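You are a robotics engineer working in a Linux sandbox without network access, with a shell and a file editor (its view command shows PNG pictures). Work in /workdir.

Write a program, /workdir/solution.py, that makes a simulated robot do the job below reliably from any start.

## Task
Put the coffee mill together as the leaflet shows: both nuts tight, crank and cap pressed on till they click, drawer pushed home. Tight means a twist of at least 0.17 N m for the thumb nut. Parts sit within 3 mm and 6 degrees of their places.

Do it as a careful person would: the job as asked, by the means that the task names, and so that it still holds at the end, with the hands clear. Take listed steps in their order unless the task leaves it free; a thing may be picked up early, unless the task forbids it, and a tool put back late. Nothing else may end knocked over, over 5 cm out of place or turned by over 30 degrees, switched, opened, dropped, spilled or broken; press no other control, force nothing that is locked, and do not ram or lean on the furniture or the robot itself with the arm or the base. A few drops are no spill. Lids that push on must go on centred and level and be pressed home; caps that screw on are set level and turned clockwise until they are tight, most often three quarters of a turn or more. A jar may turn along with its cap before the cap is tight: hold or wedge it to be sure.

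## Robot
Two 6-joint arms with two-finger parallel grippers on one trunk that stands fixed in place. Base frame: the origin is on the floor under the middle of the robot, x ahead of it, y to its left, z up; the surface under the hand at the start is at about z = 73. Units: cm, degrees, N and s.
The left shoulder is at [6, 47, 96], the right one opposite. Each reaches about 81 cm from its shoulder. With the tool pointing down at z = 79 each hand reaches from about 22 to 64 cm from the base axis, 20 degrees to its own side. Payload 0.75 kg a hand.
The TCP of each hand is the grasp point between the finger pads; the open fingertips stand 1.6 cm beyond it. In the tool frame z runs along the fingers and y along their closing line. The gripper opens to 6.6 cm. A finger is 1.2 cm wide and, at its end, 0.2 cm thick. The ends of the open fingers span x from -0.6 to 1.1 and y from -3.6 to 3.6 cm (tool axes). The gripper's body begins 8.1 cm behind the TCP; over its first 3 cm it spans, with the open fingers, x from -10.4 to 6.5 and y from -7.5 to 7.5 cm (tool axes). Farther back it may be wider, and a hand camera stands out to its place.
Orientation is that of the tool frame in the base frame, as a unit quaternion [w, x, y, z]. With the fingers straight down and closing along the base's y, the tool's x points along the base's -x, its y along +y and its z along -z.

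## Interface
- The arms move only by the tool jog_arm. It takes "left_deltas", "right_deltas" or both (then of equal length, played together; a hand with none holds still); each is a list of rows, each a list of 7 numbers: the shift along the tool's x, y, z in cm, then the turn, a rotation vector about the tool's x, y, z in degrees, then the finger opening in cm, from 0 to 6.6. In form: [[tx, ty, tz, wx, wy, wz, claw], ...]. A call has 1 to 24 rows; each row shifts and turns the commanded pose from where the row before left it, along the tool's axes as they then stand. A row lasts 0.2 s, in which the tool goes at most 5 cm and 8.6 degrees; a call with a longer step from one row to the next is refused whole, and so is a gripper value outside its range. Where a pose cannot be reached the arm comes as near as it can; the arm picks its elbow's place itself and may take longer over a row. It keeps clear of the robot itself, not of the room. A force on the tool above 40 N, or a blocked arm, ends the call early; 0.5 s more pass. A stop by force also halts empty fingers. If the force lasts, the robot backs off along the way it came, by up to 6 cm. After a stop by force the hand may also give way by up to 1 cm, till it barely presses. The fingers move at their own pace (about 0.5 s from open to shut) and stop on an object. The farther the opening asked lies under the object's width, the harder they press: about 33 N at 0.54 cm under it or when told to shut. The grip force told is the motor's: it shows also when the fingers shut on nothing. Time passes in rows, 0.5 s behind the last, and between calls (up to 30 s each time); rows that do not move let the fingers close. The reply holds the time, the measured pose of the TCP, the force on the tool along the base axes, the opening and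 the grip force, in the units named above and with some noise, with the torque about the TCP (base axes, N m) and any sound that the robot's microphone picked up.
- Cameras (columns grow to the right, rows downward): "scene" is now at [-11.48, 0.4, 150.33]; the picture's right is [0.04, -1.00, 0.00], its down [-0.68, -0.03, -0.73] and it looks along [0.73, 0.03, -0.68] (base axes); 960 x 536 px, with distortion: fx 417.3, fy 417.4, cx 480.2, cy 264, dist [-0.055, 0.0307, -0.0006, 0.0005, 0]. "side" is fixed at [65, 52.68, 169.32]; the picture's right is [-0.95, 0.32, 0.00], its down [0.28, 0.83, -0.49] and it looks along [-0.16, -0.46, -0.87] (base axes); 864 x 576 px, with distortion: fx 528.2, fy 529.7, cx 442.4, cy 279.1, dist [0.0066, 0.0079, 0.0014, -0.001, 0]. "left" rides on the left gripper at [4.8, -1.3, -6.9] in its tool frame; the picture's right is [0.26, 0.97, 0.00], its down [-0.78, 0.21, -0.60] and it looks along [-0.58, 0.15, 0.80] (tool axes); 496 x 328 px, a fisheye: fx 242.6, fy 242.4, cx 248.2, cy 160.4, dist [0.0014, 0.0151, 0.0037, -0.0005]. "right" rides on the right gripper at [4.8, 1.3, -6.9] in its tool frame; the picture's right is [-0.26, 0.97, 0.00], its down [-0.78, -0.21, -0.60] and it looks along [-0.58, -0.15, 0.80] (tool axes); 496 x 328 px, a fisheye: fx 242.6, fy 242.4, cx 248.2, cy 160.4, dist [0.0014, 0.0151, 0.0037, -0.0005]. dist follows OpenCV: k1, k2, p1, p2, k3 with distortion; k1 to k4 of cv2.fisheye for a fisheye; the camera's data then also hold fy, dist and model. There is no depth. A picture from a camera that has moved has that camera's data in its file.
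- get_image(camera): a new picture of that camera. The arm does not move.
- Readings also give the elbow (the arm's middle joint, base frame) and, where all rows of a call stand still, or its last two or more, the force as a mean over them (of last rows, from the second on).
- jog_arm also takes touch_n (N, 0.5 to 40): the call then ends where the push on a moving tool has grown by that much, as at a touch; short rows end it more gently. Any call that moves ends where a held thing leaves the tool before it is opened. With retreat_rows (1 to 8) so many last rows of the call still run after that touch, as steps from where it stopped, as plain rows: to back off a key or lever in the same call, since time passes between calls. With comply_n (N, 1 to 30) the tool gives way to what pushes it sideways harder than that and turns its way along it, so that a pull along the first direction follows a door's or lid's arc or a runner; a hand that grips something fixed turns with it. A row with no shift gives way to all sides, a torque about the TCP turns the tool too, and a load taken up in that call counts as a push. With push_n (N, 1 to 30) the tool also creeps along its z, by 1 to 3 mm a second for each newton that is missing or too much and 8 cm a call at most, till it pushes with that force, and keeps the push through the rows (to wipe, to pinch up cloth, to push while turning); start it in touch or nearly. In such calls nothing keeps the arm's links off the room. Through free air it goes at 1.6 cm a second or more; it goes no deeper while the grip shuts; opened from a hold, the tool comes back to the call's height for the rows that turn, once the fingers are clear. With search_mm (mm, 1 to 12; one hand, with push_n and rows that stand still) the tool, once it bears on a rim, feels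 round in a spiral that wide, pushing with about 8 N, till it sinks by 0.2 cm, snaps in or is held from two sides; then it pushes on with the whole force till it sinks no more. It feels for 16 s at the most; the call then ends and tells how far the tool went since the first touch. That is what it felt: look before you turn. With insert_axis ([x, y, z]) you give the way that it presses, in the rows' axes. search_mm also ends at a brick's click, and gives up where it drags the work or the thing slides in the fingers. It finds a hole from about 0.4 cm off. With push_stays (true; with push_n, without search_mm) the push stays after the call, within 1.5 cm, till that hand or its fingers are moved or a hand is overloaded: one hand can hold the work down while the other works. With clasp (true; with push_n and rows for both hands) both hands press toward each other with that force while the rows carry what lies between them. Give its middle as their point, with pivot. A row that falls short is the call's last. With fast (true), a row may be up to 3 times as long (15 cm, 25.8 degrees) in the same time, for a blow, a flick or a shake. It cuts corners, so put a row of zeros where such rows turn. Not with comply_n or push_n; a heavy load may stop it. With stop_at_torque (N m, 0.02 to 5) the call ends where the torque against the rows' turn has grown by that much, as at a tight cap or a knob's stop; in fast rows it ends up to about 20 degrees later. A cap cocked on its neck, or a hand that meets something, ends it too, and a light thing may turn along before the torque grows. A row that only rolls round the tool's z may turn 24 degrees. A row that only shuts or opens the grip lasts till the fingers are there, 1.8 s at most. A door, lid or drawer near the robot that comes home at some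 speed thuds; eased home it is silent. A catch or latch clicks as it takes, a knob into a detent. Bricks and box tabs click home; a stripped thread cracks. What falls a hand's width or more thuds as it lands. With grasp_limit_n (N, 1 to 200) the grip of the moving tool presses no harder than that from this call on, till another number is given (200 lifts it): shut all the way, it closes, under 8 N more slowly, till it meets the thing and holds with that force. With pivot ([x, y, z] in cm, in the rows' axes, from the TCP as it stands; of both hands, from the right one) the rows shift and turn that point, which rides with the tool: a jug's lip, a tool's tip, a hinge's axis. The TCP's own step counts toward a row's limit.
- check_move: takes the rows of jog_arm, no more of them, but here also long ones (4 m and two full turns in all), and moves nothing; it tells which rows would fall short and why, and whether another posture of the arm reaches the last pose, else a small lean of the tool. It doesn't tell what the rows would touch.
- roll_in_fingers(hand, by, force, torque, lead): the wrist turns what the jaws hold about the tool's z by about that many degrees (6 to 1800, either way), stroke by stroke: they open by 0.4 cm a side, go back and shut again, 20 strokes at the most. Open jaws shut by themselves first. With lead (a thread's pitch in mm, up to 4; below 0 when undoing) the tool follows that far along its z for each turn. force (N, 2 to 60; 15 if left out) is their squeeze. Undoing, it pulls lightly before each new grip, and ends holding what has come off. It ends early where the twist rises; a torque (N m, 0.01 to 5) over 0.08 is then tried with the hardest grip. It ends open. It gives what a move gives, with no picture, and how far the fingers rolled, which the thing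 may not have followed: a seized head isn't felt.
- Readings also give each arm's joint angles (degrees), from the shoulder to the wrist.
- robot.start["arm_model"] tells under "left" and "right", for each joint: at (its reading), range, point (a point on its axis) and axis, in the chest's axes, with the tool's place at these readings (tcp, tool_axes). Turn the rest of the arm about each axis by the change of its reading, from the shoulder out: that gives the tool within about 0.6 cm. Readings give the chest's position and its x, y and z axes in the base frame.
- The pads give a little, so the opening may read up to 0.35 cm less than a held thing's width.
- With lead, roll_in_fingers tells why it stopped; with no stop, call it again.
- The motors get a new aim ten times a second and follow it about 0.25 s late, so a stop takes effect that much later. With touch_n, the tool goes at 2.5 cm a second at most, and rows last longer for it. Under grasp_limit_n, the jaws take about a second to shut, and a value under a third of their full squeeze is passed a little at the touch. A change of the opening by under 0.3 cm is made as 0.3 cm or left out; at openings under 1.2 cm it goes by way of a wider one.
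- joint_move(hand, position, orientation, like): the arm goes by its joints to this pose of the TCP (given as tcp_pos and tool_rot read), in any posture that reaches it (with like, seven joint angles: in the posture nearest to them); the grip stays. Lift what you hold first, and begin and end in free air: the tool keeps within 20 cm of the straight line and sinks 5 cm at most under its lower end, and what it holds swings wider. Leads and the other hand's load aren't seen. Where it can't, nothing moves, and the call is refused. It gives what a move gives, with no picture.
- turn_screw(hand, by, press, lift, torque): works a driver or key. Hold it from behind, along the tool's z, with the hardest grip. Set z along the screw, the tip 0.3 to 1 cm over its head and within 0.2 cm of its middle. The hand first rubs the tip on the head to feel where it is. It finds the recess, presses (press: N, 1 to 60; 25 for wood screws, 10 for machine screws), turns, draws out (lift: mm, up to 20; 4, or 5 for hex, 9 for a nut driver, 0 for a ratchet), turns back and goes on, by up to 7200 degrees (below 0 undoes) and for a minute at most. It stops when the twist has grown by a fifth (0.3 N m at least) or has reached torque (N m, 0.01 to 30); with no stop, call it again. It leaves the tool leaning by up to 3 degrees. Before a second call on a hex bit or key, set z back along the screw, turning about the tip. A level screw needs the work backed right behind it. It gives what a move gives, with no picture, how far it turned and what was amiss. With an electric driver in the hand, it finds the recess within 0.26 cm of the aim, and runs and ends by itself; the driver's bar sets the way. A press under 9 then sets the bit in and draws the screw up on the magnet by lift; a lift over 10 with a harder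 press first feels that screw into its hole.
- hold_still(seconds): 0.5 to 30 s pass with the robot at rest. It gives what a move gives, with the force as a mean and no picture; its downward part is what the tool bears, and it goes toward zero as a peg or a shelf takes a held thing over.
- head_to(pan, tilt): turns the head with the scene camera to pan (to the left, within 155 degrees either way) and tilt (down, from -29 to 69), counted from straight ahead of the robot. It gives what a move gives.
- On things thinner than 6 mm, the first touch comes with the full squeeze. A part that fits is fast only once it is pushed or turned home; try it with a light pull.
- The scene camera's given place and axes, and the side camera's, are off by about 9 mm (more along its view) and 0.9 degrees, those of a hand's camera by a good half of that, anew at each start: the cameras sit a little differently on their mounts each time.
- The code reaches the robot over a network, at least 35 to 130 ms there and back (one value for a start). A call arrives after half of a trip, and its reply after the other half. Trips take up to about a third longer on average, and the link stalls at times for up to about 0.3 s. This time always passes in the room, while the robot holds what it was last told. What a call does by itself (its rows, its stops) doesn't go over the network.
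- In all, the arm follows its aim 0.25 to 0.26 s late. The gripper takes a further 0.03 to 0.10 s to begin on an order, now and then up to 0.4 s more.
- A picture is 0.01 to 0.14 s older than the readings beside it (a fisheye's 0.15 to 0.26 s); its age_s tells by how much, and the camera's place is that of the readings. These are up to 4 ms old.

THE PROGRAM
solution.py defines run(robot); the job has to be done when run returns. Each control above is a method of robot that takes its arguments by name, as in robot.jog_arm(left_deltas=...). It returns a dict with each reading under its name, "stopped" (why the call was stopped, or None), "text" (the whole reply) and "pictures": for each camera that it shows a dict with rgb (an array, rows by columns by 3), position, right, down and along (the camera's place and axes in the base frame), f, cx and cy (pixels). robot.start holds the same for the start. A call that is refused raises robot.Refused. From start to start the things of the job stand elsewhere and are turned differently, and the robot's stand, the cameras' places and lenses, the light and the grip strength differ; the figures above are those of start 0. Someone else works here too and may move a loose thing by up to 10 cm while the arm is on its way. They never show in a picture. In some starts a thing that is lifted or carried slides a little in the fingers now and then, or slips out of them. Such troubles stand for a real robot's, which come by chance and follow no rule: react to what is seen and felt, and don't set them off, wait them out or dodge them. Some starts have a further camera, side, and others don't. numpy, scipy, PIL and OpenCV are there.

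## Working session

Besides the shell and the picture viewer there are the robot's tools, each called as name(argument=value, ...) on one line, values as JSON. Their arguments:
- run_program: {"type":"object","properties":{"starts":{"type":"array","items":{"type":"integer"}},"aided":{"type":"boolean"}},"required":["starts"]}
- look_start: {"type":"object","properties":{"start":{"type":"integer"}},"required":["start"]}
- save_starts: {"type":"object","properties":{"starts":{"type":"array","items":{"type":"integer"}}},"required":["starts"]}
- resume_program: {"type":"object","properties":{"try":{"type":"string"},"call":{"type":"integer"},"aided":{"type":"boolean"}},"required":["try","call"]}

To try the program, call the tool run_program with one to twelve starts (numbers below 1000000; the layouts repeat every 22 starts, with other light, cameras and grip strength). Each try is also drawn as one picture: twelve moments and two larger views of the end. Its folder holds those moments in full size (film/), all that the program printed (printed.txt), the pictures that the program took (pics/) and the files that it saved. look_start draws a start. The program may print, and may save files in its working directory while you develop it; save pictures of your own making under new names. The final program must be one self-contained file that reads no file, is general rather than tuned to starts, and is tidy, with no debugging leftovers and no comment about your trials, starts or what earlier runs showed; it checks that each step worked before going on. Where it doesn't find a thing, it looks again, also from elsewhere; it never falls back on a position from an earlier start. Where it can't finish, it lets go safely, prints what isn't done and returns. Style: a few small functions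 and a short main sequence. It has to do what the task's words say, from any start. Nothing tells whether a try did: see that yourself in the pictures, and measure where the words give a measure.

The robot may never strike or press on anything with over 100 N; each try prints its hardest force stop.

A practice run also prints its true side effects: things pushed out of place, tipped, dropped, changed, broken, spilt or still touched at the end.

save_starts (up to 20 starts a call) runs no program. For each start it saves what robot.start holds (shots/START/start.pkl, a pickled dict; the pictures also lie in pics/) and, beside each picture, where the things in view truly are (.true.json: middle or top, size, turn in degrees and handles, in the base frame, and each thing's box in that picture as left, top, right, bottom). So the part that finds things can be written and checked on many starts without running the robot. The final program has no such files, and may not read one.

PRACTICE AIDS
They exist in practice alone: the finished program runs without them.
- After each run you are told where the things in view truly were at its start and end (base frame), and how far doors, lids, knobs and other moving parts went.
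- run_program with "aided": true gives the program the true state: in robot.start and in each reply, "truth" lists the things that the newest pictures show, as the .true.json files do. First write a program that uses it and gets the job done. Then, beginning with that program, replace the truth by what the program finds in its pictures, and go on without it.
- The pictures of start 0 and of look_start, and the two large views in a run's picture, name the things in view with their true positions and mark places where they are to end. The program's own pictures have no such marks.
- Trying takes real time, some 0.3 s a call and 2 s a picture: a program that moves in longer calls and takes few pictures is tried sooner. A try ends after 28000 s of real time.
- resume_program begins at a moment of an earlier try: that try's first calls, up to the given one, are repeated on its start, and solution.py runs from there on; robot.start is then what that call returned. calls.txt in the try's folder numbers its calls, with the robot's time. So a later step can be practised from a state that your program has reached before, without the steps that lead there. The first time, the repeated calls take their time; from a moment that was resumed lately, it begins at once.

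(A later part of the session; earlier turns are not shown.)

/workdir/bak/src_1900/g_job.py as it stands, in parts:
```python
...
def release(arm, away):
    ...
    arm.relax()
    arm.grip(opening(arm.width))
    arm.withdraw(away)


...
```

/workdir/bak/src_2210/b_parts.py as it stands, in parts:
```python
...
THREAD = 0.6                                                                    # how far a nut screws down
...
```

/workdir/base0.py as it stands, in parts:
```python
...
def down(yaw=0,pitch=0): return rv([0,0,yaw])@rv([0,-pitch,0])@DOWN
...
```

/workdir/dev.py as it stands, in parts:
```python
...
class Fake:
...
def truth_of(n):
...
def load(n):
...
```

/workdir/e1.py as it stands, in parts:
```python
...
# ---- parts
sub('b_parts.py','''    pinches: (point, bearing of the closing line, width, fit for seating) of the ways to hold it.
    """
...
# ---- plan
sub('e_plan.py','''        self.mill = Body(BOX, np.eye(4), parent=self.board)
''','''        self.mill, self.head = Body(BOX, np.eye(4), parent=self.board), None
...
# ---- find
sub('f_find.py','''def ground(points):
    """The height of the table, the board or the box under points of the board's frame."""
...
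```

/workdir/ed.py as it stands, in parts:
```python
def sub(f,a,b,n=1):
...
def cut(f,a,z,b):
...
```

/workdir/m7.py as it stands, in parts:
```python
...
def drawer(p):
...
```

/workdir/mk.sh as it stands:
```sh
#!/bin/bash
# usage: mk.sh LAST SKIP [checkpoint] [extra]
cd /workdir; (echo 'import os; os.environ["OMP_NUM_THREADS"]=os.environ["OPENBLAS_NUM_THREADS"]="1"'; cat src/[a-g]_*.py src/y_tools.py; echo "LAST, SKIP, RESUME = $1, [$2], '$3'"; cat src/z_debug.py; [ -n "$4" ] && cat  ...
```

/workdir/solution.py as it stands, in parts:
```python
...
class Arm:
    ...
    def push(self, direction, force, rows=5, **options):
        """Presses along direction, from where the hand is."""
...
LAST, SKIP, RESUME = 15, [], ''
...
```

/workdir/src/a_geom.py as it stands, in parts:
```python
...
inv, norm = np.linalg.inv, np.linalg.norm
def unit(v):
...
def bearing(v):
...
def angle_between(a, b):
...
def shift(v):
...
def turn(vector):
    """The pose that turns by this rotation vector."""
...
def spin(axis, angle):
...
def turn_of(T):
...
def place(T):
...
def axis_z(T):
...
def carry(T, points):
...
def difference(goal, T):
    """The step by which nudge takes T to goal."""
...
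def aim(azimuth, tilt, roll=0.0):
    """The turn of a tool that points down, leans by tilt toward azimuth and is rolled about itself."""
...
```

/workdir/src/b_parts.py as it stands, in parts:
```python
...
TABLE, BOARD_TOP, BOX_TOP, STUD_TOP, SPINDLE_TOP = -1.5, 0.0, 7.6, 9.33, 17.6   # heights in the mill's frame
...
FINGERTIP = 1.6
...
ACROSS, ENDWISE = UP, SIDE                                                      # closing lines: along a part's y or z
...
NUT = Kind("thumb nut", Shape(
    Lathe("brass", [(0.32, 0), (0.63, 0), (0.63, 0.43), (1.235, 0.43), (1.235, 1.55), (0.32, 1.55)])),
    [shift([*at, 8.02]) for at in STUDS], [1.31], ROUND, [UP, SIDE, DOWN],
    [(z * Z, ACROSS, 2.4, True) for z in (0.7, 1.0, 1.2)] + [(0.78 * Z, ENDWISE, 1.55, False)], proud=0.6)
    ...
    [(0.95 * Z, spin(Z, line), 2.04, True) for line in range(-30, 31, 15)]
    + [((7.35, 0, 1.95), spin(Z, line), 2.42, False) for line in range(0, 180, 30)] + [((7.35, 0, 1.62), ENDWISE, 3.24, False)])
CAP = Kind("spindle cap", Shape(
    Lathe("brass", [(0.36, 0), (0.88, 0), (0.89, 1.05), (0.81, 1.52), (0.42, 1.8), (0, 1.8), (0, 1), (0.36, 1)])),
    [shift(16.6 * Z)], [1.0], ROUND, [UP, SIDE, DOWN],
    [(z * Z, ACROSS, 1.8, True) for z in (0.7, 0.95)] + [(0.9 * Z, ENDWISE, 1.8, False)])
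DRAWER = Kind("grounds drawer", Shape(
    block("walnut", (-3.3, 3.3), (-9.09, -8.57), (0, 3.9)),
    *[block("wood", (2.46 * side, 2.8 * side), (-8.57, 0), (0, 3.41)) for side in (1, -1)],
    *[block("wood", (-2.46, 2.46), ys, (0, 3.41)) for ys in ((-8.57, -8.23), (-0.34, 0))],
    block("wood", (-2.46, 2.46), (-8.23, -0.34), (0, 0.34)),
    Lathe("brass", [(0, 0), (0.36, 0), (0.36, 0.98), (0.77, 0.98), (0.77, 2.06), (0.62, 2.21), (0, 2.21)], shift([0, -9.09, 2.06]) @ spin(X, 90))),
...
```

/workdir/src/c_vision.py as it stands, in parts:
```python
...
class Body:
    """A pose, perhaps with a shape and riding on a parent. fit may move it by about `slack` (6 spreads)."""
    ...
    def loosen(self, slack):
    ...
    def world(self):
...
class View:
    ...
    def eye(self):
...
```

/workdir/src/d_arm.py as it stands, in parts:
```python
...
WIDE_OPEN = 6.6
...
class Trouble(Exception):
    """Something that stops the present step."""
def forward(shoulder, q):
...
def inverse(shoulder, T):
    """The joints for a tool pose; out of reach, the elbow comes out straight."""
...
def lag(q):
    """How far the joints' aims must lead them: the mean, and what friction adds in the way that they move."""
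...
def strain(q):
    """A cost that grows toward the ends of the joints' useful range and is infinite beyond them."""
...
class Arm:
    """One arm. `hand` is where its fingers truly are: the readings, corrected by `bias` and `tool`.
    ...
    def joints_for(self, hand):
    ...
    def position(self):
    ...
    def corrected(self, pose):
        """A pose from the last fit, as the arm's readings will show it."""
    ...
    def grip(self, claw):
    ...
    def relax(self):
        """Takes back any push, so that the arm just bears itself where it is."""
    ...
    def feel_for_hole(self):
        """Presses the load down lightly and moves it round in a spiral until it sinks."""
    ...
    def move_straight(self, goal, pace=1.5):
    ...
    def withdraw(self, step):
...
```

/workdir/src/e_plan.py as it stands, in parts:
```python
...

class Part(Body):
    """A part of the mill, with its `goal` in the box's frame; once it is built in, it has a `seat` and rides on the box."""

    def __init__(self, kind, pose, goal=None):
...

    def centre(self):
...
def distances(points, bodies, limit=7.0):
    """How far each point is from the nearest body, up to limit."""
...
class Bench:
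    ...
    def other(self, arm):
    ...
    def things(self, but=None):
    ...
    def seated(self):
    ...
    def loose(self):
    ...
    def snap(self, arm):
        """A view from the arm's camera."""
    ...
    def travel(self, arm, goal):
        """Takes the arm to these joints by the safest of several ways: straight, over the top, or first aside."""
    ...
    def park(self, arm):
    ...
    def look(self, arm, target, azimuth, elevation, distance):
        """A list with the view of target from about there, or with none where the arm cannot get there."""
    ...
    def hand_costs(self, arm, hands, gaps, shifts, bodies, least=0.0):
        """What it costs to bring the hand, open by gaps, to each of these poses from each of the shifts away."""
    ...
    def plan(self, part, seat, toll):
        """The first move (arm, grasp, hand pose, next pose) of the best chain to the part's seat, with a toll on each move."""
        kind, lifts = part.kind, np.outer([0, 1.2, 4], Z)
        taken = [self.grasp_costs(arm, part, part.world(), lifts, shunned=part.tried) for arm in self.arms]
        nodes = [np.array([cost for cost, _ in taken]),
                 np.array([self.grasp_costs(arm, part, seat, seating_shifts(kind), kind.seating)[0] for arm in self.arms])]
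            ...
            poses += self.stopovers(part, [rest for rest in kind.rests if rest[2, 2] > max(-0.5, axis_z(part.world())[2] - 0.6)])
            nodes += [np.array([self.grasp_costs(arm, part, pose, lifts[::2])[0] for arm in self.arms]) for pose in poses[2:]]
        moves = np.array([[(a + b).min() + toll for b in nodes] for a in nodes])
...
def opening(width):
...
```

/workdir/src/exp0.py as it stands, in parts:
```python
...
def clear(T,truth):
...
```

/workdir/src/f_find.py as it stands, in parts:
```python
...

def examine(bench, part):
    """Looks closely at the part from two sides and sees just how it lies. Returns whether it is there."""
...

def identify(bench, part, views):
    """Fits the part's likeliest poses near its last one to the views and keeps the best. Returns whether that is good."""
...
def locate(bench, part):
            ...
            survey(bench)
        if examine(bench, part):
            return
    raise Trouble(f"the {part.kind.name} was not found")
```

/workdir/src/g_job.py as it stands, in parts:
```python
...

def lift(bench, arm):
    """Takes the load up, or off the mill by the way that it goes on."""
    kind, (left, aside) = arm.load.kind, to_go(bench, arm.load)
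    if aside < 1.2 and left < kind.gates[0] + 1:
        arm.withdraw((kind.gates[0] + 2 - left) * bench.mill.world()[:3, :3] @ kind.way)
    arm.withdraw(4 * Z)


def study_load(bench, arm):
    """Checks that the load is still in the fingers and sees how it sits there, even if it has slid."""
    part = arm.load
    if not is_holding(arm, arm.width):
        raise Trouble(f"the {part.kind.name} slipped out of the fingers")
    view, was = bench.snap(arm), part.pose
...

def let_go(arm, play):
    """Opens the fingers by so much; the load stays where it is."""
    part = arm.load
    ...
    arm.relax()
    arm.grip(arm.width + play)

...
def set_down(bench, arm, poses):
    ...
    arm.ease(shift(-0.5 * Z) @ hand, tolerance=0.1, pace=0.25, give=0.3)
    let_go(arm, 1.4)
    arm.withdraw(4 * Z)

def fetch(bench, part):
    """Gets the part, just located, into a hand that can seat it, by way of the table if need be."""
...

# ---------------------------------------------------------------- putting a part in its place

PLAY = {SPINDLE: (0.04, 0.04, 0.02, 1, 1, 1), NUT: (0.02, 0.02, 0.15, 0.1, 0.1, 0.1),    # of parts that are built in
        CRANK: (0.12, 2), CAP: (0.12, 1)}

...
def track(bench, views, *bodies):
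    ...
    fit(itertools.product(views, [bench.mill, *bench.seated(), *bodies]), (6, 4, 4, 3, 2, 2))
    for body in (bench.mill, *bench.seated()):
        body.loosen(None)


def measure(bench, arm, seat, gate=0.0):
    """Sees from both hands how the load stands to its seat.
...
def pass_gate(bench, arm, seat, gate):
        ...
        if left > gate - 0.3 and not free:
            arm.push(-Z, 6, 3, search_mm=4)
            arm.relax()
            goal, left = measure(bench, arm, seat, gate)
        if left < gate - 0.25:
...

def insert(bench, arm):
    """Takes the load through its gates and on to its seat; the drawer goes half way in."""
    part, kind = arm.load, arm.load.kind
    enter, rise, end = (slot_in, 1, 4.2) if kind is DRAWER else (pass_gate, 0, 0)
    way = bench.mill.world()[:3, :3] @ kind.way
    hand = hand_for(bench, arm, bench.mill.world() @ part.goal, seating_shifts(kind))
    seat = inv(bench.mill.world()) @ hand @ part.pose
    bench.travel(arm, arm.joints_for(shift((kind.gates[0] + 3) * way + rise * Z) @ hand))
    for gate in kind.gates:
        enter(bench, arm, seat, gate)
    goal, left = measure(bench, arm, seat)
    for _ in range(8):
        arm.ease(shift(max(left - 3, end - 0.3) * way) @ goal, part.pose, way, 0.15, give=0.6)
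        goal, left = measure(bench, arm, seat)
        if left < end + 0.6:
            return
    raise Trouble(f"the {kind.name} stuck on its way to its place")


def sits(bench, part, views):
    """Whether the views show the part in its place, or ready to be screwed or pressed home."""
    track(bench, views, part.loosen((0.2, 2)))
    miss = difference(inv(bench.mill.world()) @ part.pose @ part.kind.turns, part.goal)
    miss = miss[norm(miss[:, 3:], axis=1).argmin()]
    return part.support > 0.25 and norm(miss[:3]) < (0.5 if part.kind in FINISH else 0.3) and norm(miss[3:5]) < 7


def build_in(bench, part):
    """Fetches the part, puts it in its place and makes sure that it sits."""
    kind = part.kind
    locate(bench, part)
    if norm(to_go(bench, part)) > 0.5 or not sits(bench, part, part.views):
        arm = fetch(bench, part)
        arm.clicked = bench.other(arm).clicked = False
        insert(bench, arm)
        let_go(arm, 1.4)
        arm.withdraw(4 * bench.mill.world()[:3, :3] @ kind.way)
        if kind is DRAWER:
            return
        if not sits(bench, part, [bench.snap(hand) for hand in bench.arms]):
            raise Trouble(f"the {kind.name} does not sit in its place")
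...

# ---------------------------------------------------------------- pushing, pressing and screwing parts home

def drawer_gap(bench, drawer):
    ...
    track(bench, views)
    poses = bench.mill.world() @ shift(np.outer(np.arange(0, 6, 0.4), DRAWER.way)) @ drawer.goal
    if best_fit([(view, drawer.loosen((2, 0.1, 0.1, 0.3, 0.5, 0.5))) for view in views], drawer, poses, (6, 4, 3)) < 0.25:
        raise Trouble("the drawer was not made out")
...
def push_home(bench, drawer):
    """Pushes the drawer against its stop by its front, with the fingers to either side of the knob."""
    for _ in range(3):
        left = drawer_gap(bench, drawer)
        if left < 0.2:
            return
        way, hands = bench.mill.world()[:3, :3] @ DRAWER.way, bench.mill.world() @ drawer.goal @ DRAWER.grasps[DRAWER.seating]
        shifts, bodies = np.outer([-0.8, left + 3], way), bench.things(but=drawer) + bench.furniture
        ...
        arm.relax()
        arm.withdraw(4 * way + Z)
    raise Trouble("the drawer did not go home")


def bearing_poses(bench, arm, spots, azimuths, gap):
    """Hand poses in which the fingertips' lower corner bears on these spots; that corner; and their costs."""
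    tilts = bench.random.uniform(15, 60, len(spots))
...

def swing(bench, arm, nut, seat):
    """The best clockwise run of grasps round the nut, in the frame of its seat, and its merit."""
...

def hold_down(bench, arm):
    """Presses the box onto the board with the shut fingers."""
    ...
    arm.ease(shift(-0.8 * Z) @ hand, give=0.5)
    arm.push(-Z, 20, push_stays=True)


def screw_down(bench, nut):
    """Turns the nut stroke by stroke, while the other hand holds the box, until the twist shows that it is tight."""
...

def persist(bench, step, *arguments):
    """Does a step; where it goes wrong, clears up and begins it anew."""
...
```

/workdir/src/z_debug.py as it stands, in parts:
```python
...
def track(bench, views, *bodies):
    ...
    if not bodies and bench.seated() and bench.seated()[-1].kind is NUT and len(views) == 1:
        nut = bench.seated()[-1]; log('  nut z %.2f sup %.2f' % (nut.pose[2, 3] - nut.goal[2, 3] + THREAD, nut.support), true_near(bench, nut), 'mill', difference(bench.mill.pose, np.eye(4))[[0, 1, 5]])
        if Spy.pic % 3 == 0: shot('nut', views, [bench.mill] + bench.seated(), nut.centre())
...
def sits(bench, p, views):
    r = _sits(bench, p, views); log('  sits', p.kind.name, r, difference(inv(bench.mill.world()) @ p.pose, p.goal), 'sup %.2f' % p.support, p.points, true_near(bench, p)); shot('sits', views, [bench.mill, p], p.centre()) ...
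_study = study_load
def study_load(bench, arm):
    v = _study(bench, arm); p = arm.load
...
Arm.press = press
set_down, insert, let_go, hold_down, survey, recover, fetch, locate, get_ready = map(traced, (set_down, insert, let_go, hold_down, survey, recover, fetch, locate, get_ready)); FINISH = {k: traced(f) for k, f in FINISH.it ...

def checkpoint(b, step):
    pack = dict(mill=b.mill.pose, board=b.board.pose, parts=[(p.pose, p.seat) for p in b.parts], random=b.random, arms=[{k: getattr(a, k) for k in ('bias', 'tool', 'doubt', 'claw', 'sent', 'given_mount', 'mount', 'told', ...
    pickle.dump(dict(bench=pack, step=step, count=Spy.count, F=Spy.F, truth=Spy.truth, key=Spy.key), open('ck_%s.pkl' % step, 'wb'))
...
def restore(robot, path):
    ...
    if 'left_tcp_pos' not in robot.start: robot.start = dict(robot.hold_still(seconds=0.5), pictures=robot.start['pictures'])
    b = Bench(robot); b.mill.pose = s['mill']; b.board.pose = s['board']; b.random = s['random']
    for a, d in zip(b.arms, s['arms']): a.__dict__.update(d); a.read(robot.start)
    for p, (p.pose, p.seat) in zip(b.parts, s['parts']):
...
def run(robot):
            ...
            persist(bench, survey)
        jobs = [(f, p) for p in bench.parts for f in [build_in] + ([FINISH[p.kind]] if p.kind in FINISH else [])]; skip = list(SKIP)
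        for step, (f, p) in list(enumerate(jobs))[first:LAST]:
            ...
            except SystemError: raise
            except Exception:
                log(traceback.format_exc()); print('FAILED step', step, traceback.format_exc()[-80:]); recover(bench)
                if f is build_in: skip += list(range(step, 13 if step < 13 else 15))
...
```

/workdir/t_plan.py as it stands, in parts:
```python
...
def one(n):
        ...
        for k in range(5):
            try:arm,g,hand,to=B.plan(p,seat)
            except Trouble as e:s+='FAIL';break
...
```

```bash
cd /workdir && cat > e2.py <<'E'
from ed import *
sub('b_parts.py','''[((7.35, 0, 1.62), ENDWISE, 3.24, False)])''','''[((7.35, 0, 1.62), ENDWISE, 3.24, False)],
    proud=0.2)''')
sub('b_parts.py','''[(0.9 * Z, ENDWISE, 1.8, False)])''','''[(0.9 * Z, ENDWISE, 1.8, False)], proud=0.2)''')
sub('e_plan.py','''        kind, lifts = part.kind, np.outer([0, 1.2, 4], Z)
        taken = [self.grasp_costs(arm, part, part.world(), lifts, shunned=part.tried) for arm in self.arms]
''','''        kind, taken = part.kind, [self.grasp_costs(arm, part, part.world(), LIFTS, shunned=part.tried) for arm in self.arms]
''')
sub('e_plan.py','pose, lifts[::2])','pose, LIFTS[::2])')
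sub('e_plan.py','''

class Part(Body):''','''LIFTS = np.outer([0, 1.2, 4], Z)


class Part(Body):''')
sub('e_plan.py','ball\nLIFTS','ball\nLIFTS')
cut('f_find.py','def examine(','def identify(','''def look_closely(bench, part):
    """Views of the part from two sides."""
    arm = min(bench.arms, key=lambda arm: norm(arm.shoulder - part.centre()))
    arm.grip(WIDE_OPEN)
    toward, views = bearing(part.centre() - arm.shoulder) + bench.random.uniform(-10, 10), []
    for aside, elevation in ((-40, 55), (40, 50)):
        views += bench.look(arm, part.centre(), toward + aside, elevation, 11 + part.shape.radius)
    if not views:
        raise Trouble(f"no camera can get near the {part.kind.name}")
    return views


''')
sub('f_find.py','''        if examine(bench, part):
            return
''','''        with contextlib.suppress(Trouble):
            if identify(bench, part, look_closely(bench, part)):
                return
''')
cut('g_job.py','def lift(','def study_load','''def lift(bench, arm):
    """Takes the load up, or off the mill by the way that it goes on; lets go of one that is stuck."""
    kind, start, (left, aside) = arm.load.kind, arm.position(), to_go(bench, arm.load)
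    with contextlib.suppress(Trouble):
        if aside < 1.2 and left < kind.gates[0] + 1:
            arm.withdraw((kind.gates[0] + 2 - left) * bench.mill.world()[:3, :3] @ kind.way)
        arm.withdraw(4 * Z)
    if norm(arm.position() - start) < 2:
        let_go(arm)
        raise Trouble(f"the {kind.name} is stuck")


''')
sub('g_job.py','''def let_go(arm, play):
    """Opens the fingers by so much; the load stays where it is."""''','''def let_go(arm):
    """Opens the fingers; the load stays where it is."""''')
sub('g_job.py','arm.grip(arm.width + play)','arm.grip(opening(arm.width))');sub('g_job.py','let_go(arm, 1.4)','let_go(arm)',0)
cut('g_job.py','def fetch(','# ---------------------------------------------------------------- putting','''def shove(bench, step):
    """Pushes the box to the left by so many cm, with two fingertips on its side wall."""
    arm, way = bench.arms[int(step > 0)], np.sign(step) * bench.mill.world()[:3, 1]
    tilts, rolls = np.mgrid[30:80:4, 0:181:180].reshape(2, -1)
    hands = shift(place(bench.mill.world()) + 3.2 * Z - 5.9 * way) @ aim(bearing(way), tilts, rolls) @ shift(-FINGERTIP * Z)
    costs = bench.hand_costs(arm, hands, 6, [-way, 4 * Z - 2 * way], bench.things() + bench.furniture)
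    costs += strain(arm.joints_for(shift(abs(step) * way) @ hands))
    if costs.min() == np.inf:
        raise Trouble("there is no room to push the box aside")
    hand = hands[costs.argmin()]
    bench.park(bench.other(arm))
    arm.grip(6)
    bench.travel(arm, arm.joints_for(shift(4 * Z - 2 * way) @ hand))
    arm.move_straight(shift(-way) @ hand)
    arm.move_straight(shift(abs(step) * way) @ hand, pace=0.4)
    bench.mill.pose = bench.mill.pose @ shift(step * Y)
    arm.withdraw(2 * Z - 3 * way)


def make_way(bench, part):
    """Where the box keeps both hands from the part, shoves it aside by as little as will do."""
    start, options = bench.mill.pose, []
    others = np.concatenate([carry(other.world(), other.kind.skin) for other in bench.loose()])
    for step in (0, 4, -4, 6, -6, 8, -8):
        bench.mill.pose = start @ shift(step * Y)
        if not step or distances(others, [bench.mill]).min() > 0.5 and options[0][0] > 7:
            cost = min(bench.grasp_costs(arm, part, part.world(), LIFTS)[0].min() for arm in bench.arms)
            options.append((cost + 0.5 * abs(step), abs(step), step))
    bench.mill.pose, step = start, min(options)[2]
    if step:
        shove(bench, step)
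        locate(bench, part)


def put_back(bench):
    """Brings the box back to where it stood, if it has been shoved aside."""
    for _ in range(3):
        overview(bench)
        if abs(place(bench.mill.pose)[1]) < 2:
            return
        shove(bench, -place(bench.mill.pose)[1])
    raise Trouble("the box would not go back to its place")


def fetch(bench, part):
    """Gets the part, just located, into a hand that can seat it, by way of the table if need be."""
    make_way(bench, part)
    for toll in (1.5, 2.5, 4, 8):
        goal = bench.mill.world() @ part.goal
        arm, grasp, hand, pose = bench.plan(part, goal, toll)
        bench.park(bench.other(arm))
        pick(bench, arm, part, grasp, hand)
        if pose is goal:
            return arm
        set_down(bench, arm, [pose])
        part.tried.clear()
        locate(bench, part)
    raise Trouble(f"the {part.kind.name} would not come to lie right")


''')
sub('g_job.py','CRANK: (0.12, 2), CAP: (0.12, 1)}','CRANK: (0.12, 2), CAP: (0.12, 1), DRAWER: (0.2, 2)}')
sub('g_job.py','''    for body in (bench.mill, *bench.seated()):
        body.loosen(None)
''','''    for body in (bench.mill, *bench.seated()):
        body.loosen(None)
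    if not views or bench.mill.support < 0.25:
        raise Trouble("the box is not where it was")
''')
sub('g_job.py','''            arm.push(-Z, 6, 3, search_mm=4)
            arm.relax()
''','''            arm.feel_for_hole()
''')
cut('g_job.py','def insert(','# ---------------------------------------------------------------- pushing','''def insert(bench, arm):
    """Takes the load through its gates and on to its seat, as far as it goes in freely."""
    part, kind = arm.load, arm.load.kind
    enter, rise = (slot_in, 1) if kind is DRAWER else (pass_gate, 0)
    way = bench.mill.world()[:3, :3] @ kind.way
    hand = hand_for(bench, arm, bench.mill.world() @ part.goal, seating_shifts(kind))
    seat = inv(bench.mill.world()) @ hand @ part.pose
    bench.travel(arm, arm.joints_for(shift((kind.gates[0] + 3) * way + rise * Z) @ hand))
    for gate in kind.gates:
        enter(bench, arm, seat, gate)
    goal, left = measure(bench, arm, seat)
    for _ in range(8):
        free = arm.ease(shift(max(left - 3, kind.proud - 0.3) * way) @ goal, part.pose, way, 0.15, give=0.6)
        goal, left = measure(bench, arm, seat)
        if left < kind.proud + (0.5 if free else 1.1):
            return
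    raise Trouble(f"the {kind.name} stuck on its way to its place")


def sits(bench, part, views):
    """Whether the views show the part in its place, or ready to be screwed or pushed home. If so, it gets a seat."""
    kind, part.pose, part.parent, part.seat = part.kind, part.world(), None, None
    if norm(to_go(bench, part)) > kind.proud + 2:
        return False
    track(bench, views)
    goals = bench.mill.world() @ shift(kind.proud * kind.way) @ part.goal @ kind.turns
    goal = goals[norm(turn_of(goals @ inv(part.pose)), axis=1).argmin()]
    support = best_fit([(view, part.loosen((0.4, 3))) for view in views], part, [part.pose, goal], (6, 4, 3, 2))
    left, aside = to_go(bench, part)
    if support > 0.3 and -0.3 < left < 0.3 + 1.3 * kind.proud and aside < 0.6 and angle_between(axis_z(part.pose), axis_z(goal)) < 7:
        part.parent = bench.mill
        part.pose = part.seat = shift(np.clip(left, 0, kind.proud) * kind.way) @ part.goal
    return part.seat is not None


def build_in(bench, part):
    """Fetches the part, puts it in its place and makes sure that it sits."""
    locate(bench, part)
    if sits(bench, part, part.views):
        return
    arm = fetch(bench, part)
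    arm.clicked = bench.other(arm).clicked = False
    insert(bench, arm)
    let_go(arm)
    arm.withdraw(4 * bench.mill.world()[:3, :3] @ part.kind.way)
    if not sits(bench, part, [bench.snap(hand) for hand in bench.arms]):
        raise Trouble(f"the {part.kind.name} does not sit in its place")


''')
sub('g_job.py','''    poses = bench.mill.world() @ shift(np.outer(np.arange(0, 6, 0.4), DRAWER.way)) @ drawer.goal
''','''    poses = shift(np.outer(np.arange(0, 6, 0.4), DRAWER.way)) @ drawer.goal
''')
sub('g_job.py','''    for _ in range(3):
        left = drawer_gap(bench, drawer)
        if left < 0.2:
            return
        way, hands''','''    left = to_go(bench, drawer)[0]
    for _ in range(3):
        way, hands''')
sub('g_job.py','''        arm.withdraw(4 * way + Z)
''','''        arm.withdraw(4 * way + Z)
        drawer.pose = drawer.seat = drawer.goal
        left = drawer_gap(bench, drawer)
        if left < 0.2:
            return
''')
cut('g_job.py','def swing(','def hold_down','''def swing(bench, arm, nut):
    """The best clockwise run of grasps round the nut, in the nut's frame, and its merit; the box may yet slide a little."""
    angles = np.arange(360, 0, -SWING_STEP)
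    grasps = shift(1.15 * Z) @ spin(Y, 180 + np.r_[-60:-23:2, 24:61:2]) @ shift((0.75 - FINGERTIP) * Z)
    grasps = spin(Z, angles) @ grasps[:, None]
    hands = bench.mill.world() @ nut.goal @ grasps.reshape(-1, 4, 4)
    costs = bench.hand_costs(arm, hands, NUT_OPENING, [0 * Z, 0.8 * Z], bench.things(but=nut) + bench.furniture)
    costs += np.minimum(strain(arm.joints_for(shift(1.2 * unit(nut.centre() - arm.shoulder)) @ hands)), 2)
    costs = np.tile(costs.reshape(len(grasps), -1), 2)
    merits = np.array([[count / (1 + (np.max(costs[:, first:first + count + 1], axis=1) / 2.5) ** 3) * (count > 1)
                        for first in range(len(angles))] for count in range(6)])
    count, first, lean = np.unravel_index(merits.argmax(), merits.shape)
    return np.roll(grasps[lean], -first, 0)[:count + 1], merits.max()


''')
sub('g_job.py','''    arm.push(-Z, 20, push_stays=True)
''','''    arm.follow([arm.q], force=-22 * Z)
''')
cut('g_job.py','def screw_down(','FINISH = {','''def stroke(arm, hands, claw, force):
    """Swings the hand through these poses with this claw. Returns the twist at the end, or None where it lost hold."""
    if norm(place(hands[0]) - arm.position()) > 0.25:
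        arm.ease(hands[0], tolerance=0.15)
    if norm(place(hands[0]) - arm.position()) > 0.6:
        raise Trouble("the hand cannot get at the thumb nut")
    with contextlib.suppress(Trouble):
        arm.follow(arm.joints_for(hands[1:]), 20, claw, force)
        return arm.torque[2] if claw or is_holding(arm, 2.4) else None


def turn_until_tight(bench, arm, nut, grasps):
    """Turns the nut stroke by stroke. Three strokes with open fingers first show what twist the arm reads by itself."""
    twists, first = [], 0
    for count in range(9 * 360 // (SWING_STEP * (len(grasps) - 1))):
        if count % 5 == 0:
            track(bench, [bench.snap(arm)])
            height = np.clip(to_go(bench, nut)[0], 0, NUT.proud)
            nut.seat = shift(height * Z) @ nut.goal
            hands = arm.corrected(bench.mill.world() @ nut.seat) @ grasps
        twists.append(stroke(arm, hands[first:], 0 if count > 2 else NUT_OPENING, -5 * Z * (count > 2 and height > 0.5)))
        if twists[-1] is None or nut.support < 0.3:
            raise Trouble("the fingers lost hold of the thumb nut")
        rises = (np.array(twists[-20:]) - np.median(twists[:3])) * (height < 0.25)
        first = -3 if rises[-1] > SNUG else 0
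        arm.follow(arm.joints_for(hands[first:-1][::-1]), 20, NUT_OPENING)
        if np.sum(rises > TIGHT) >= 3 or np.sum(rises > SNUG) >= 14:
            return
    raise Trouble("the thumb nut did not come tight")


def screw_down(bench, nut):
    """Tightens the nut with one hand while the other holds the box down."""
    arm, (grasps, merit) = max(((arm, swing(bench, arm, nut)) for arm in bench.arms), key=lambda option: option[1][1])
    if not merit:
        raise Trouble("there is no room to turn the thumb nut")
    holder, hands = bench.other(arm), bench.mill.world() @ nut.seat @ grasps
    arm.grip(NUT_OPENING)
    bench.park(arm)
    bench.park(holder)
    arm.claim = arm.joints_for(hands)
    hold_down(bench, holder)
    arm.claim = []
    bench.travel(arm, arm.joints_for(shift(4 * Z) @ hands[0]))
    arm.move_straight(shift(1.5 * Z) @ hands[0])
    turn_until_tight(bench, arm, nut, grasps)
    for hand in (arm, holder):
        hand.relax()
        hand.withdraw(4 * Z)


NUT_OPENING, SWING_STEP = 3.4, 8
SNUG, TIGHT = 0.11, 0.21                      # N m that are read once the fingers slip round the nut, and once it is surely tight
''')
cut('g_job.py','def persist(',None,'''def assemble(bench, part):
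    """Builds the part in, unless it sits from an earlier attempt, and screws, presses or pushes it home."""
    if part.seat is not None:
        overview(bench)
        sits(bench, part, look_closely(bench, part))
    if part.seat is None:
        build_in(bench, part)
    if part.kind in FINISH:
        FINISH[part.kind](bench, part)
    part.pose = part.seat = part.goal


def persist(bench, step, *arguments):
    """Does a step; where it goes wrong, clears up and begins it anew."""
    for attempt in range(7):
        try:
            if attempt:
                recover(bench)
            return step(bench, *arguments)
        except (Trouble, bench.robot.Refused) as trouble:
            print(f"Setback: {trouble}.")
    raise Trouble("too many setbacks")


def run(robot):
    bench, done = Bench(robot), 0
    try:
        persist(bench, get_ready)
        persist(bench, survey)
        for done, part in enumerate(bench.parts):
            persist(bench, assemble, part)
        done += 1
        persist(bench, put_back)
        print("The mill is put together.")
    except Trouble:
        print(f"Stopped. Not done: {', '.join(part.kind.name for part in bench.parts[done:]) or 'putting the box back'}.")
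        with contextlib.suppress(Trouble):
            persist(bench, recover)
''')
# ---- debug
sub('z_debug.py',"(nut.pose[2, 3] - nut.goal[2, 3] + THREAD, nut.support), true_near(bench, nut),","(nut.pose[2, 3] - nut.goal[2, 3], nut.support), true_near(bench, nut), 'box %.2f' % bench.mill.support,")
sub('z_debug.py',"r = _sits(bench, p, views); log('  sits', p.kind.name, r, difference(inv(bench.mill.world()) @ p.pose, p.goal), 'sup %.2f' % p.support, p.points, true_near(bench, p)); shot('sits', views, [bench.mill, p], p.centre()); return r",
"far = norm(to_go(bench, p)) > p.kind.proud + 2; r = _sits(bench, p, views)\n    if not far: log('  sits', p.kind.name, r, Spy.fitted, 'sup %.2f' % p.support, p.points, true_near(bench, p)); shot('sits', views, [bench.mill, p], p.centre())\n    return r\n_to_go = to_go\ndef to_go(bench, p):\n    r = _to_go(bench, p); Spy.fitted = np.array(r); return r\n_overview = overview\ndef overview(bench):\n    v = _overview(bench); log('  overview mill', difference(bench.mill.pose, np.eye(4))[[0, 1, 5]], 'sup %.2f' % bench.mill.support, 'board', place(bench.board.pose), 'true', '' if Spy.F is None else difference(inv(Spy.F) @ true_mill(Spy.truth['mill box']), np.eye(4))[[0, 1, 5]]); return v\n_stroke = stroke\ndef stroke(arm, hands, claw, force):\n    r = _stroke(arm, hands, claw, force); log('  stroke', len(hands) - 1, claw, force[2], r, arm.gap); return r")
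sub('z_debug.py',"set_down, insert, let_go, hold_down, survey, recover, fetch, locate, get_ready = map(traced, (set_down, insert, let_go, hold_down, survey, recover, fetch, locate, get_ready));","set_down, insert, let_go, hold_down, survey, recover, fetch, locate, get_ready, assemble, lift = map(traced, (set_down, insert, let_go, hold_down, survey, recover, fetch, locate, get_ready, assemble, lift)); shove = traced(shove, lambda b, s: s);")
sub('z_debug.py',"pack = dict(mill=b.mill.pose,","pack = dict(head=b.head and b.head.pose, mill=b.mill.pose,")
sub('z_debug.py',"b.random = s['random']\n","b.random = s['random']; b.head = Body(None, s['head'])\n")
cut('z_debug.py',"        jobs = [(f, p)","    except Exception:\n        log(traceback.format_exc()); print('step'","""        for step, p in list(enumerate(bench.parts))[first:LAST]:
            checkpoint(bench, step)
            if step not in SKIP: persist(bench, assemble, p)
        checkpoint(bench, LAST); persist(bench, put_back); print('done')
""")
sub('z_debug.py','> 5400','> 4500')
E
python3 e2.py && sed -i 's/B.plan(p,seat)/B.plan(p,seat,[1.5,2.5,4,8,8][k])/' t_plan.py && cat > t_mock.py <<'E'
"""kinematic dry run: no pictures, no contact"""
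import dev
from dev import *
class Mock(Fake):
    Refused=KeyError
    def __init__(s,n):
        super().__init__(n);s.state=dict(s.start);s.calls=0
    def attach(s,b): s.b=b;s.sent={a.side:a.sent for a in b.arms}
    def jog_arm(s,**k):
        side='left' if 'left_deltas' in k else 'right';arm=s.b.arms[side=='right'];T=s.sent[side];s.calls+=1
        for r in k[side+'_deltas']:
            assert norm(r[:3])<=5 and norm(r[3:6])<=8.6 and 0<=r[6]<=6.6
            T=T@shift(r[:3])@turn(r[3:6])
        q=inverse(arm.shoulder,T);sag,play=lag(q);q=np.clip(arm.q,q-sag-play,q-sag+play);P=forward(arm.shoulder,q)
        s.sent[side]=P if 'push_n' in k else T
        s.state.update({side+'_tcp_pos':place(P).tolist(),side+'_tool_rot':np.roll(Rotation.from_matrix(P[:3,:3]).as_quat(),1).tolist(),side+'_finger_gap':r[6] or s.width,'stopped':None,'text':'snap' if s.pressing else '',side+'_torque':[0,0,s.calls*.02]})
        return dict(s.state)
def fake_fit(sightings,*a):
    for v,b in sightings:b.support=.8
    return .8
def fake_best(sightings,body,poses,r):
    body.pose=poses[0 if body.kind is DRAWER and len(poses)>10 else -1 if len(poses)==2 and r[0]==6 and body.slack[0]==.4 else 0]
    return fake_fit(sightings)
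dev.fit,dev.best_fit=fake_fit,fake_best;dev.recentre=lambda v,b,r:b.pose;dev.locate=lambda b,p:loc(b,p);dev.overview=lambda b:[b.park(a) for a in b.arms]
def loc(b,p):
    dev.overview(b)
    if R.picked is p and norm(to_go(b,p))>3:
        r=min(p.kind.rests,key=lambda r:abs(r[2,2]-p.pose[2,2])+abs(r[2,1]-p.pose[2,1]));T=spin(Z,bearing(p.pose[:,0]))@r
        p.pose=resting(p.kind,T,np.r_[p.centre()[:2],place(b.board.pose)[2]+TABLE])
Bench.snap=lambda s,a:None
_pick=dev.pick
def pk(b,a,p,g,h): R.width=p.kind.widths[g];R.picked=p;print(' pick',a.side[0],end='');_pick(b,a,p,g,h)
dev.pick=pk
_press=Arm.press
def pr(s,*a): R.pressing=1;_press(s,*a);R.pressing=0
Arm.press=pr
_tr=dev.track
def tr(b,v,*a):
    _tr(b,v,*a)
    for p in b.seated():
        if p.kind is NUT and not a:p.pose=p.goal
dev.track=tr
_sh=dev.shove
def sh(b,s):print(' shove',s,end='');_sh(b,s)
dev.shove=sh
_tt=dev.turn_until_tight
def tt(b,a,n,g):print(' turn',a.side[0],len(g)-1,'tilt %.0f'%angle_between(axis_z(g[0]),-Z),'elbow',a.joints_for(b.mill.world()@n.goal@g)[[0,-1],2].round(),'pitch',a.joints_for(b.mill.world()@n.goal@g)[[0,-1],4].round(),end='');R.width=2.4;_tt(b,a,n,g)
dev.turn_until_tight=tt
for n in map(int,sys.argv[1:]):
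    R=Mock(n);R.pressing=0;R.picked=None;R.width=0;b=Bench(R);R.attach(b);b.board.pose=pickle.load(open(f'data/{n}.pkl','rb'))['bench']['board'];G=pickle.load(open(f'data/gt{n}.pkl','rb'))
    for p in b.parts:
        g=[g for g in G if g['name']==p.kind.name and g['idx'][0]==0][0];G=[h for h in G if h is not g];p.pose=g['pose']
    for p in b.parts:
        t=time.time();print(n,p.kind.name,end='');persist(b,assemble,p);print(' calls',R.calls,'%.0fs'%(time.time()-t))
    persist(b,put_back);print(' box',place(b.mill.pose))
E
(timeout 500 python3 t_mock.py 1 > /tmp/m1.txt 2>&1 & timeout 500 python3 t_mock.py 13 > /tmp/m13.txt 2>&1; wait); tail -25 /tmp/m1.txt /tmp/m13.txt 2>/dev/null || (tail -n 25 /tmp/m1.txt; tail -n 25 /tmp/m13.txt)
```

```text
1 burr spindle pick l calls 33 1s
1 burr ring pick l calls 85 1s
1 bean hopper pick r calls 144 1s
1 thumb nut pick r turn l 5 tilt 34 elbow [61. 63.] pitch [42. 39.] calls 231 3s
1 thumb nut pick r turn r 4 tilt 46 elbow [52. 75.] pitch [56. 22.] calls 321 2s
1 hopper lid pick r calls 376 1s
1 setting collar pick r calls 426 1s
1 mill crank pick l pick r calls 517 3s
1 spindle cap pick r calls 572 1s
1 grounds drawer pick l pick r calls 696 2s
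 box [0. 0. 0.]
13 burr spindle pick l calls 35 0s
13 burr ring pick l pick r calls 113 2s
13 bean hopper pick r calls 169 1s
13 thumb nut pick r turn l 5 tilt 36 elbow [61. 62.] pitch [39. 37.] calls 256 3s
13 thumb nut pick r turn r 4 tilt 48 elbow [51. 76.] pitch [56. 21.] calls 348 2s
13 hopper lid pick r calls 405 1s
13 setting collar pick r calls 456 2s
13 mill crank pick l pick l pick l pick r calls 601 7s
13 spindle cap shove 6 pick r calls 666 2s
13 grounds drawer pick r calls 758 2s
 shove -6.0 box [0. 0. 0.]
```

```bash
cd /workdir && cat > t_sw.py <<'E'
from dev import *
def one(n):
    b=Bench(Fake(n));b.board.pose=true_mill(truth_of(n));out='%2d %s'%(n,place(b.board.pose)[:2])
    for p in b.parts: p.pose=shift([0,0,-99])
    for i,p in enumerate(b.parts[:5]):
        p.pose,p.parent,p.seat=p.goal,b.mill,p.goal
        if i<3: continue
        for dx in ((0,) if i==3 else (0,1)):
            b.mill.pose=shift(dx*X)
            a,(g,m)=max(((a,swing(b,a,p)) for a in b.arms),key=lambda o:o[1][1]);q=a.joints_for(b.mill.world()@p.goal@g)
            out+=' | %s %d m%.1f t%.0f e%s p%s'%(a.side[0],len(g)-1,m,angle_between(axis_z(g[0]),-Z),q[[0,-1],2].round(),q[[0,-1],4].round())
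    return out
if __name__=='__main__':
    from multiprocessing import Pool
    with Pool(2) as P:
        for r in P.imap(one,range(22)):print(r)
E
python3 t_sw.py; ./mk.sh 10 ""
```

```text
 0 [55.5  0.5] | l 5 m4.9 t26 e[66. 65.] p[46. 47.] | r 3 m2.6 t50 e[51. 67.] p[45. 19.] | r 3 m2.4 t54 e[49. 67.] p[45. 17.]
 1 [55.5 -4.5] | l 5 m4.9 t34 e[60. 62.] p[42. 39.] | r 4 m3.6 t48 e[51. 76.] p[56. 20.] | r 4 m3.4 t60 e[52. 80.] p[56. 21.]
 2 [55.5  0.5] | l 5 m4.9 t26 e[66. 65.] p[46. 47.] | r 3 m2.6 t50 e[51. 67.] p[45. 19.] | r 3 m2.4 t54 e[49. 67.] p[45. 17.]
 3 [55.5 -9.5] | r 5 m4.8 t40 e[81. 56.] p[26. 63.] | r 5 m4.4 t52 e[51. 86.] p[66. 22.] | r 5 m4.4 t60 e[54. 88.] p[64. 22.]
 4 [55.5  0.5] | l 5 m4.9 t26 e[66. 65.] p[46. 47.] | r 3 m2.6 t50 e[51. 67.] p[45. 19.] | r 3 m2.4 t54 e[49. 67.] p[45. 17.]
 5 [55.5  0.5] | l 5 m4.9 t26 e[66. 65.] p[46. 47.] | r 3 m2.6 t50 e[51. 67.] p[45. 19.] | r 3 m2.4 t54 e[49. 67.] p[45. 17.]
 6 [55.5  0.5] | l 5 m4.9 t26 e[66. 65.] p[46. 47.] | r 3 m2.6 t50 e[51. 67.] p[45. 19.] | r 3 m2.4 t54 e[49. 67.] p[45. 17.]
 7 [55.5 -4.5] | l 5 m4.9 t34 e[60. 62.] p[42. 39.] | r 4 m3.6 t48 e[51. 76.] p[56. 20.] | r 4 m3.4 t60 e[52. 80.] p[56. 21.]
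 8 [55.5  0.5] | l 5 m4.9 t26 e[66. 65.] p[46. 47.] | r 3 m2.6 t50 e[51. 67.] p[45. 19.] | r 3 m2.4 t54 e[49. 67.] p[45. 17.]
 9 [55.5 -4.5] | l 5 m4.9 t34 e[60. 62.] p[42. 39.] | r 4 m3.6 t48 e[51. 76.] p[56. 20.] | r 4 m3.4 t60 e[52. 80.] p[56. 21.]
10 [55.5  0.5] | l 5 m4.9 t26 e[66. 65.] p[46. 47.] | r 3 m2.6 t50 e[51. 67.] p[45. 19.] | r 3 m2.4 t54 e[49. 67.] p[45. 17.]
11 [55.5 -4.5] | l 5 m4.9 t34 e[60. 62.] p[42. 39.] | r 4 m3.6 t48 e[51. 76.] p[56. 20.] | r 4 m3.4 t60 e[52. 80.] p[56. 21.]
12 [55.5  0.5] | l 5 m4.9 t26 e[66. 65.] p[46. 47.] | r 3 m2.6 t50 e[51. 67.] p[45. 19.] | r 3 m2.4 t54 e[49. 67.] p[45. 17.]
13 [55.5 -4.5] | l 5 m4.9 t34 e[60. 62.] p[42. 39.] | r 4 m3.6 t48 e[51. 76.] p[56. 20.] | r 4 m3.4 t60 e[52. 80.] p[56. 21.]
14 [55.5  0.5] | l 5 m4.9 t26 e[66. 65.] p[46. 47.] | r 3 m2.6 t50 e[51. 67.] p[45. 19.] | r 3 m2.4 t54 e[49. 67.] p[45. 17.]
15 [55.5 -4.5] | l 5 m4.9 t34 e[60. 62.] p[42. 39.] | r 4 m3.6 t48 e[51. 76.] p[56. 20.] | r 4 m3.4 t60 e[52. 80.] p[56. 21.]
16 [55.5  0.5] | l 5 m4.9 t26 e[66. 65.] p[46. 47.] | r 3 m2.6 t50 e[51. 67.] p[45. 19.] | r 3 m2.4 t54 e[49. 67.] p[45. 17.]
17 [55.5  0.5] | l 5 m4.9 t26 e[66. 65.] p[46. 47.] | r 3 m2.6 t50 e[51. 67.] p[45. 19.] | r 3 m2.4 t54 e[49. 67.] p[45. 17.]
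18 [55.5  0.5] | l 5 m4.9 t26 e[66. 65.] p[46. 47.] | r 3 m2.6 t50 e[51. 67.] p[45. 19.] | r 3 m2.4 t54 e[49. 67.] p[45. 17.]
19 [55.5  0.5] | l 5 m4.9 t26 e[66. 65.] p[46. 47.] | r 3 m2.6 t50 e[51. 67.] p[45. 19.] | r 3 m2.4 t54 e[49. 67.] p[45. 17.]
20 [55.5 -9.5] | r 5 m4.8 t40 e[81. 56.] p[26. 63.] | r 5 m4.4 t52 e[51. 86.] p[66. 22.] | r 5 m4.4 t60 e[54. 88.] p[64. 22.]
21 [55.5 -9.5] | r 5 m4.8 t40 e[81. 56.] p[26. 63.] | r 5 m4.4 t52 e[51. 86.] p[66. 22.] | r 5 m4.4 t60 e[54. 88.] p[64. 22.]
2041 solution.py
```

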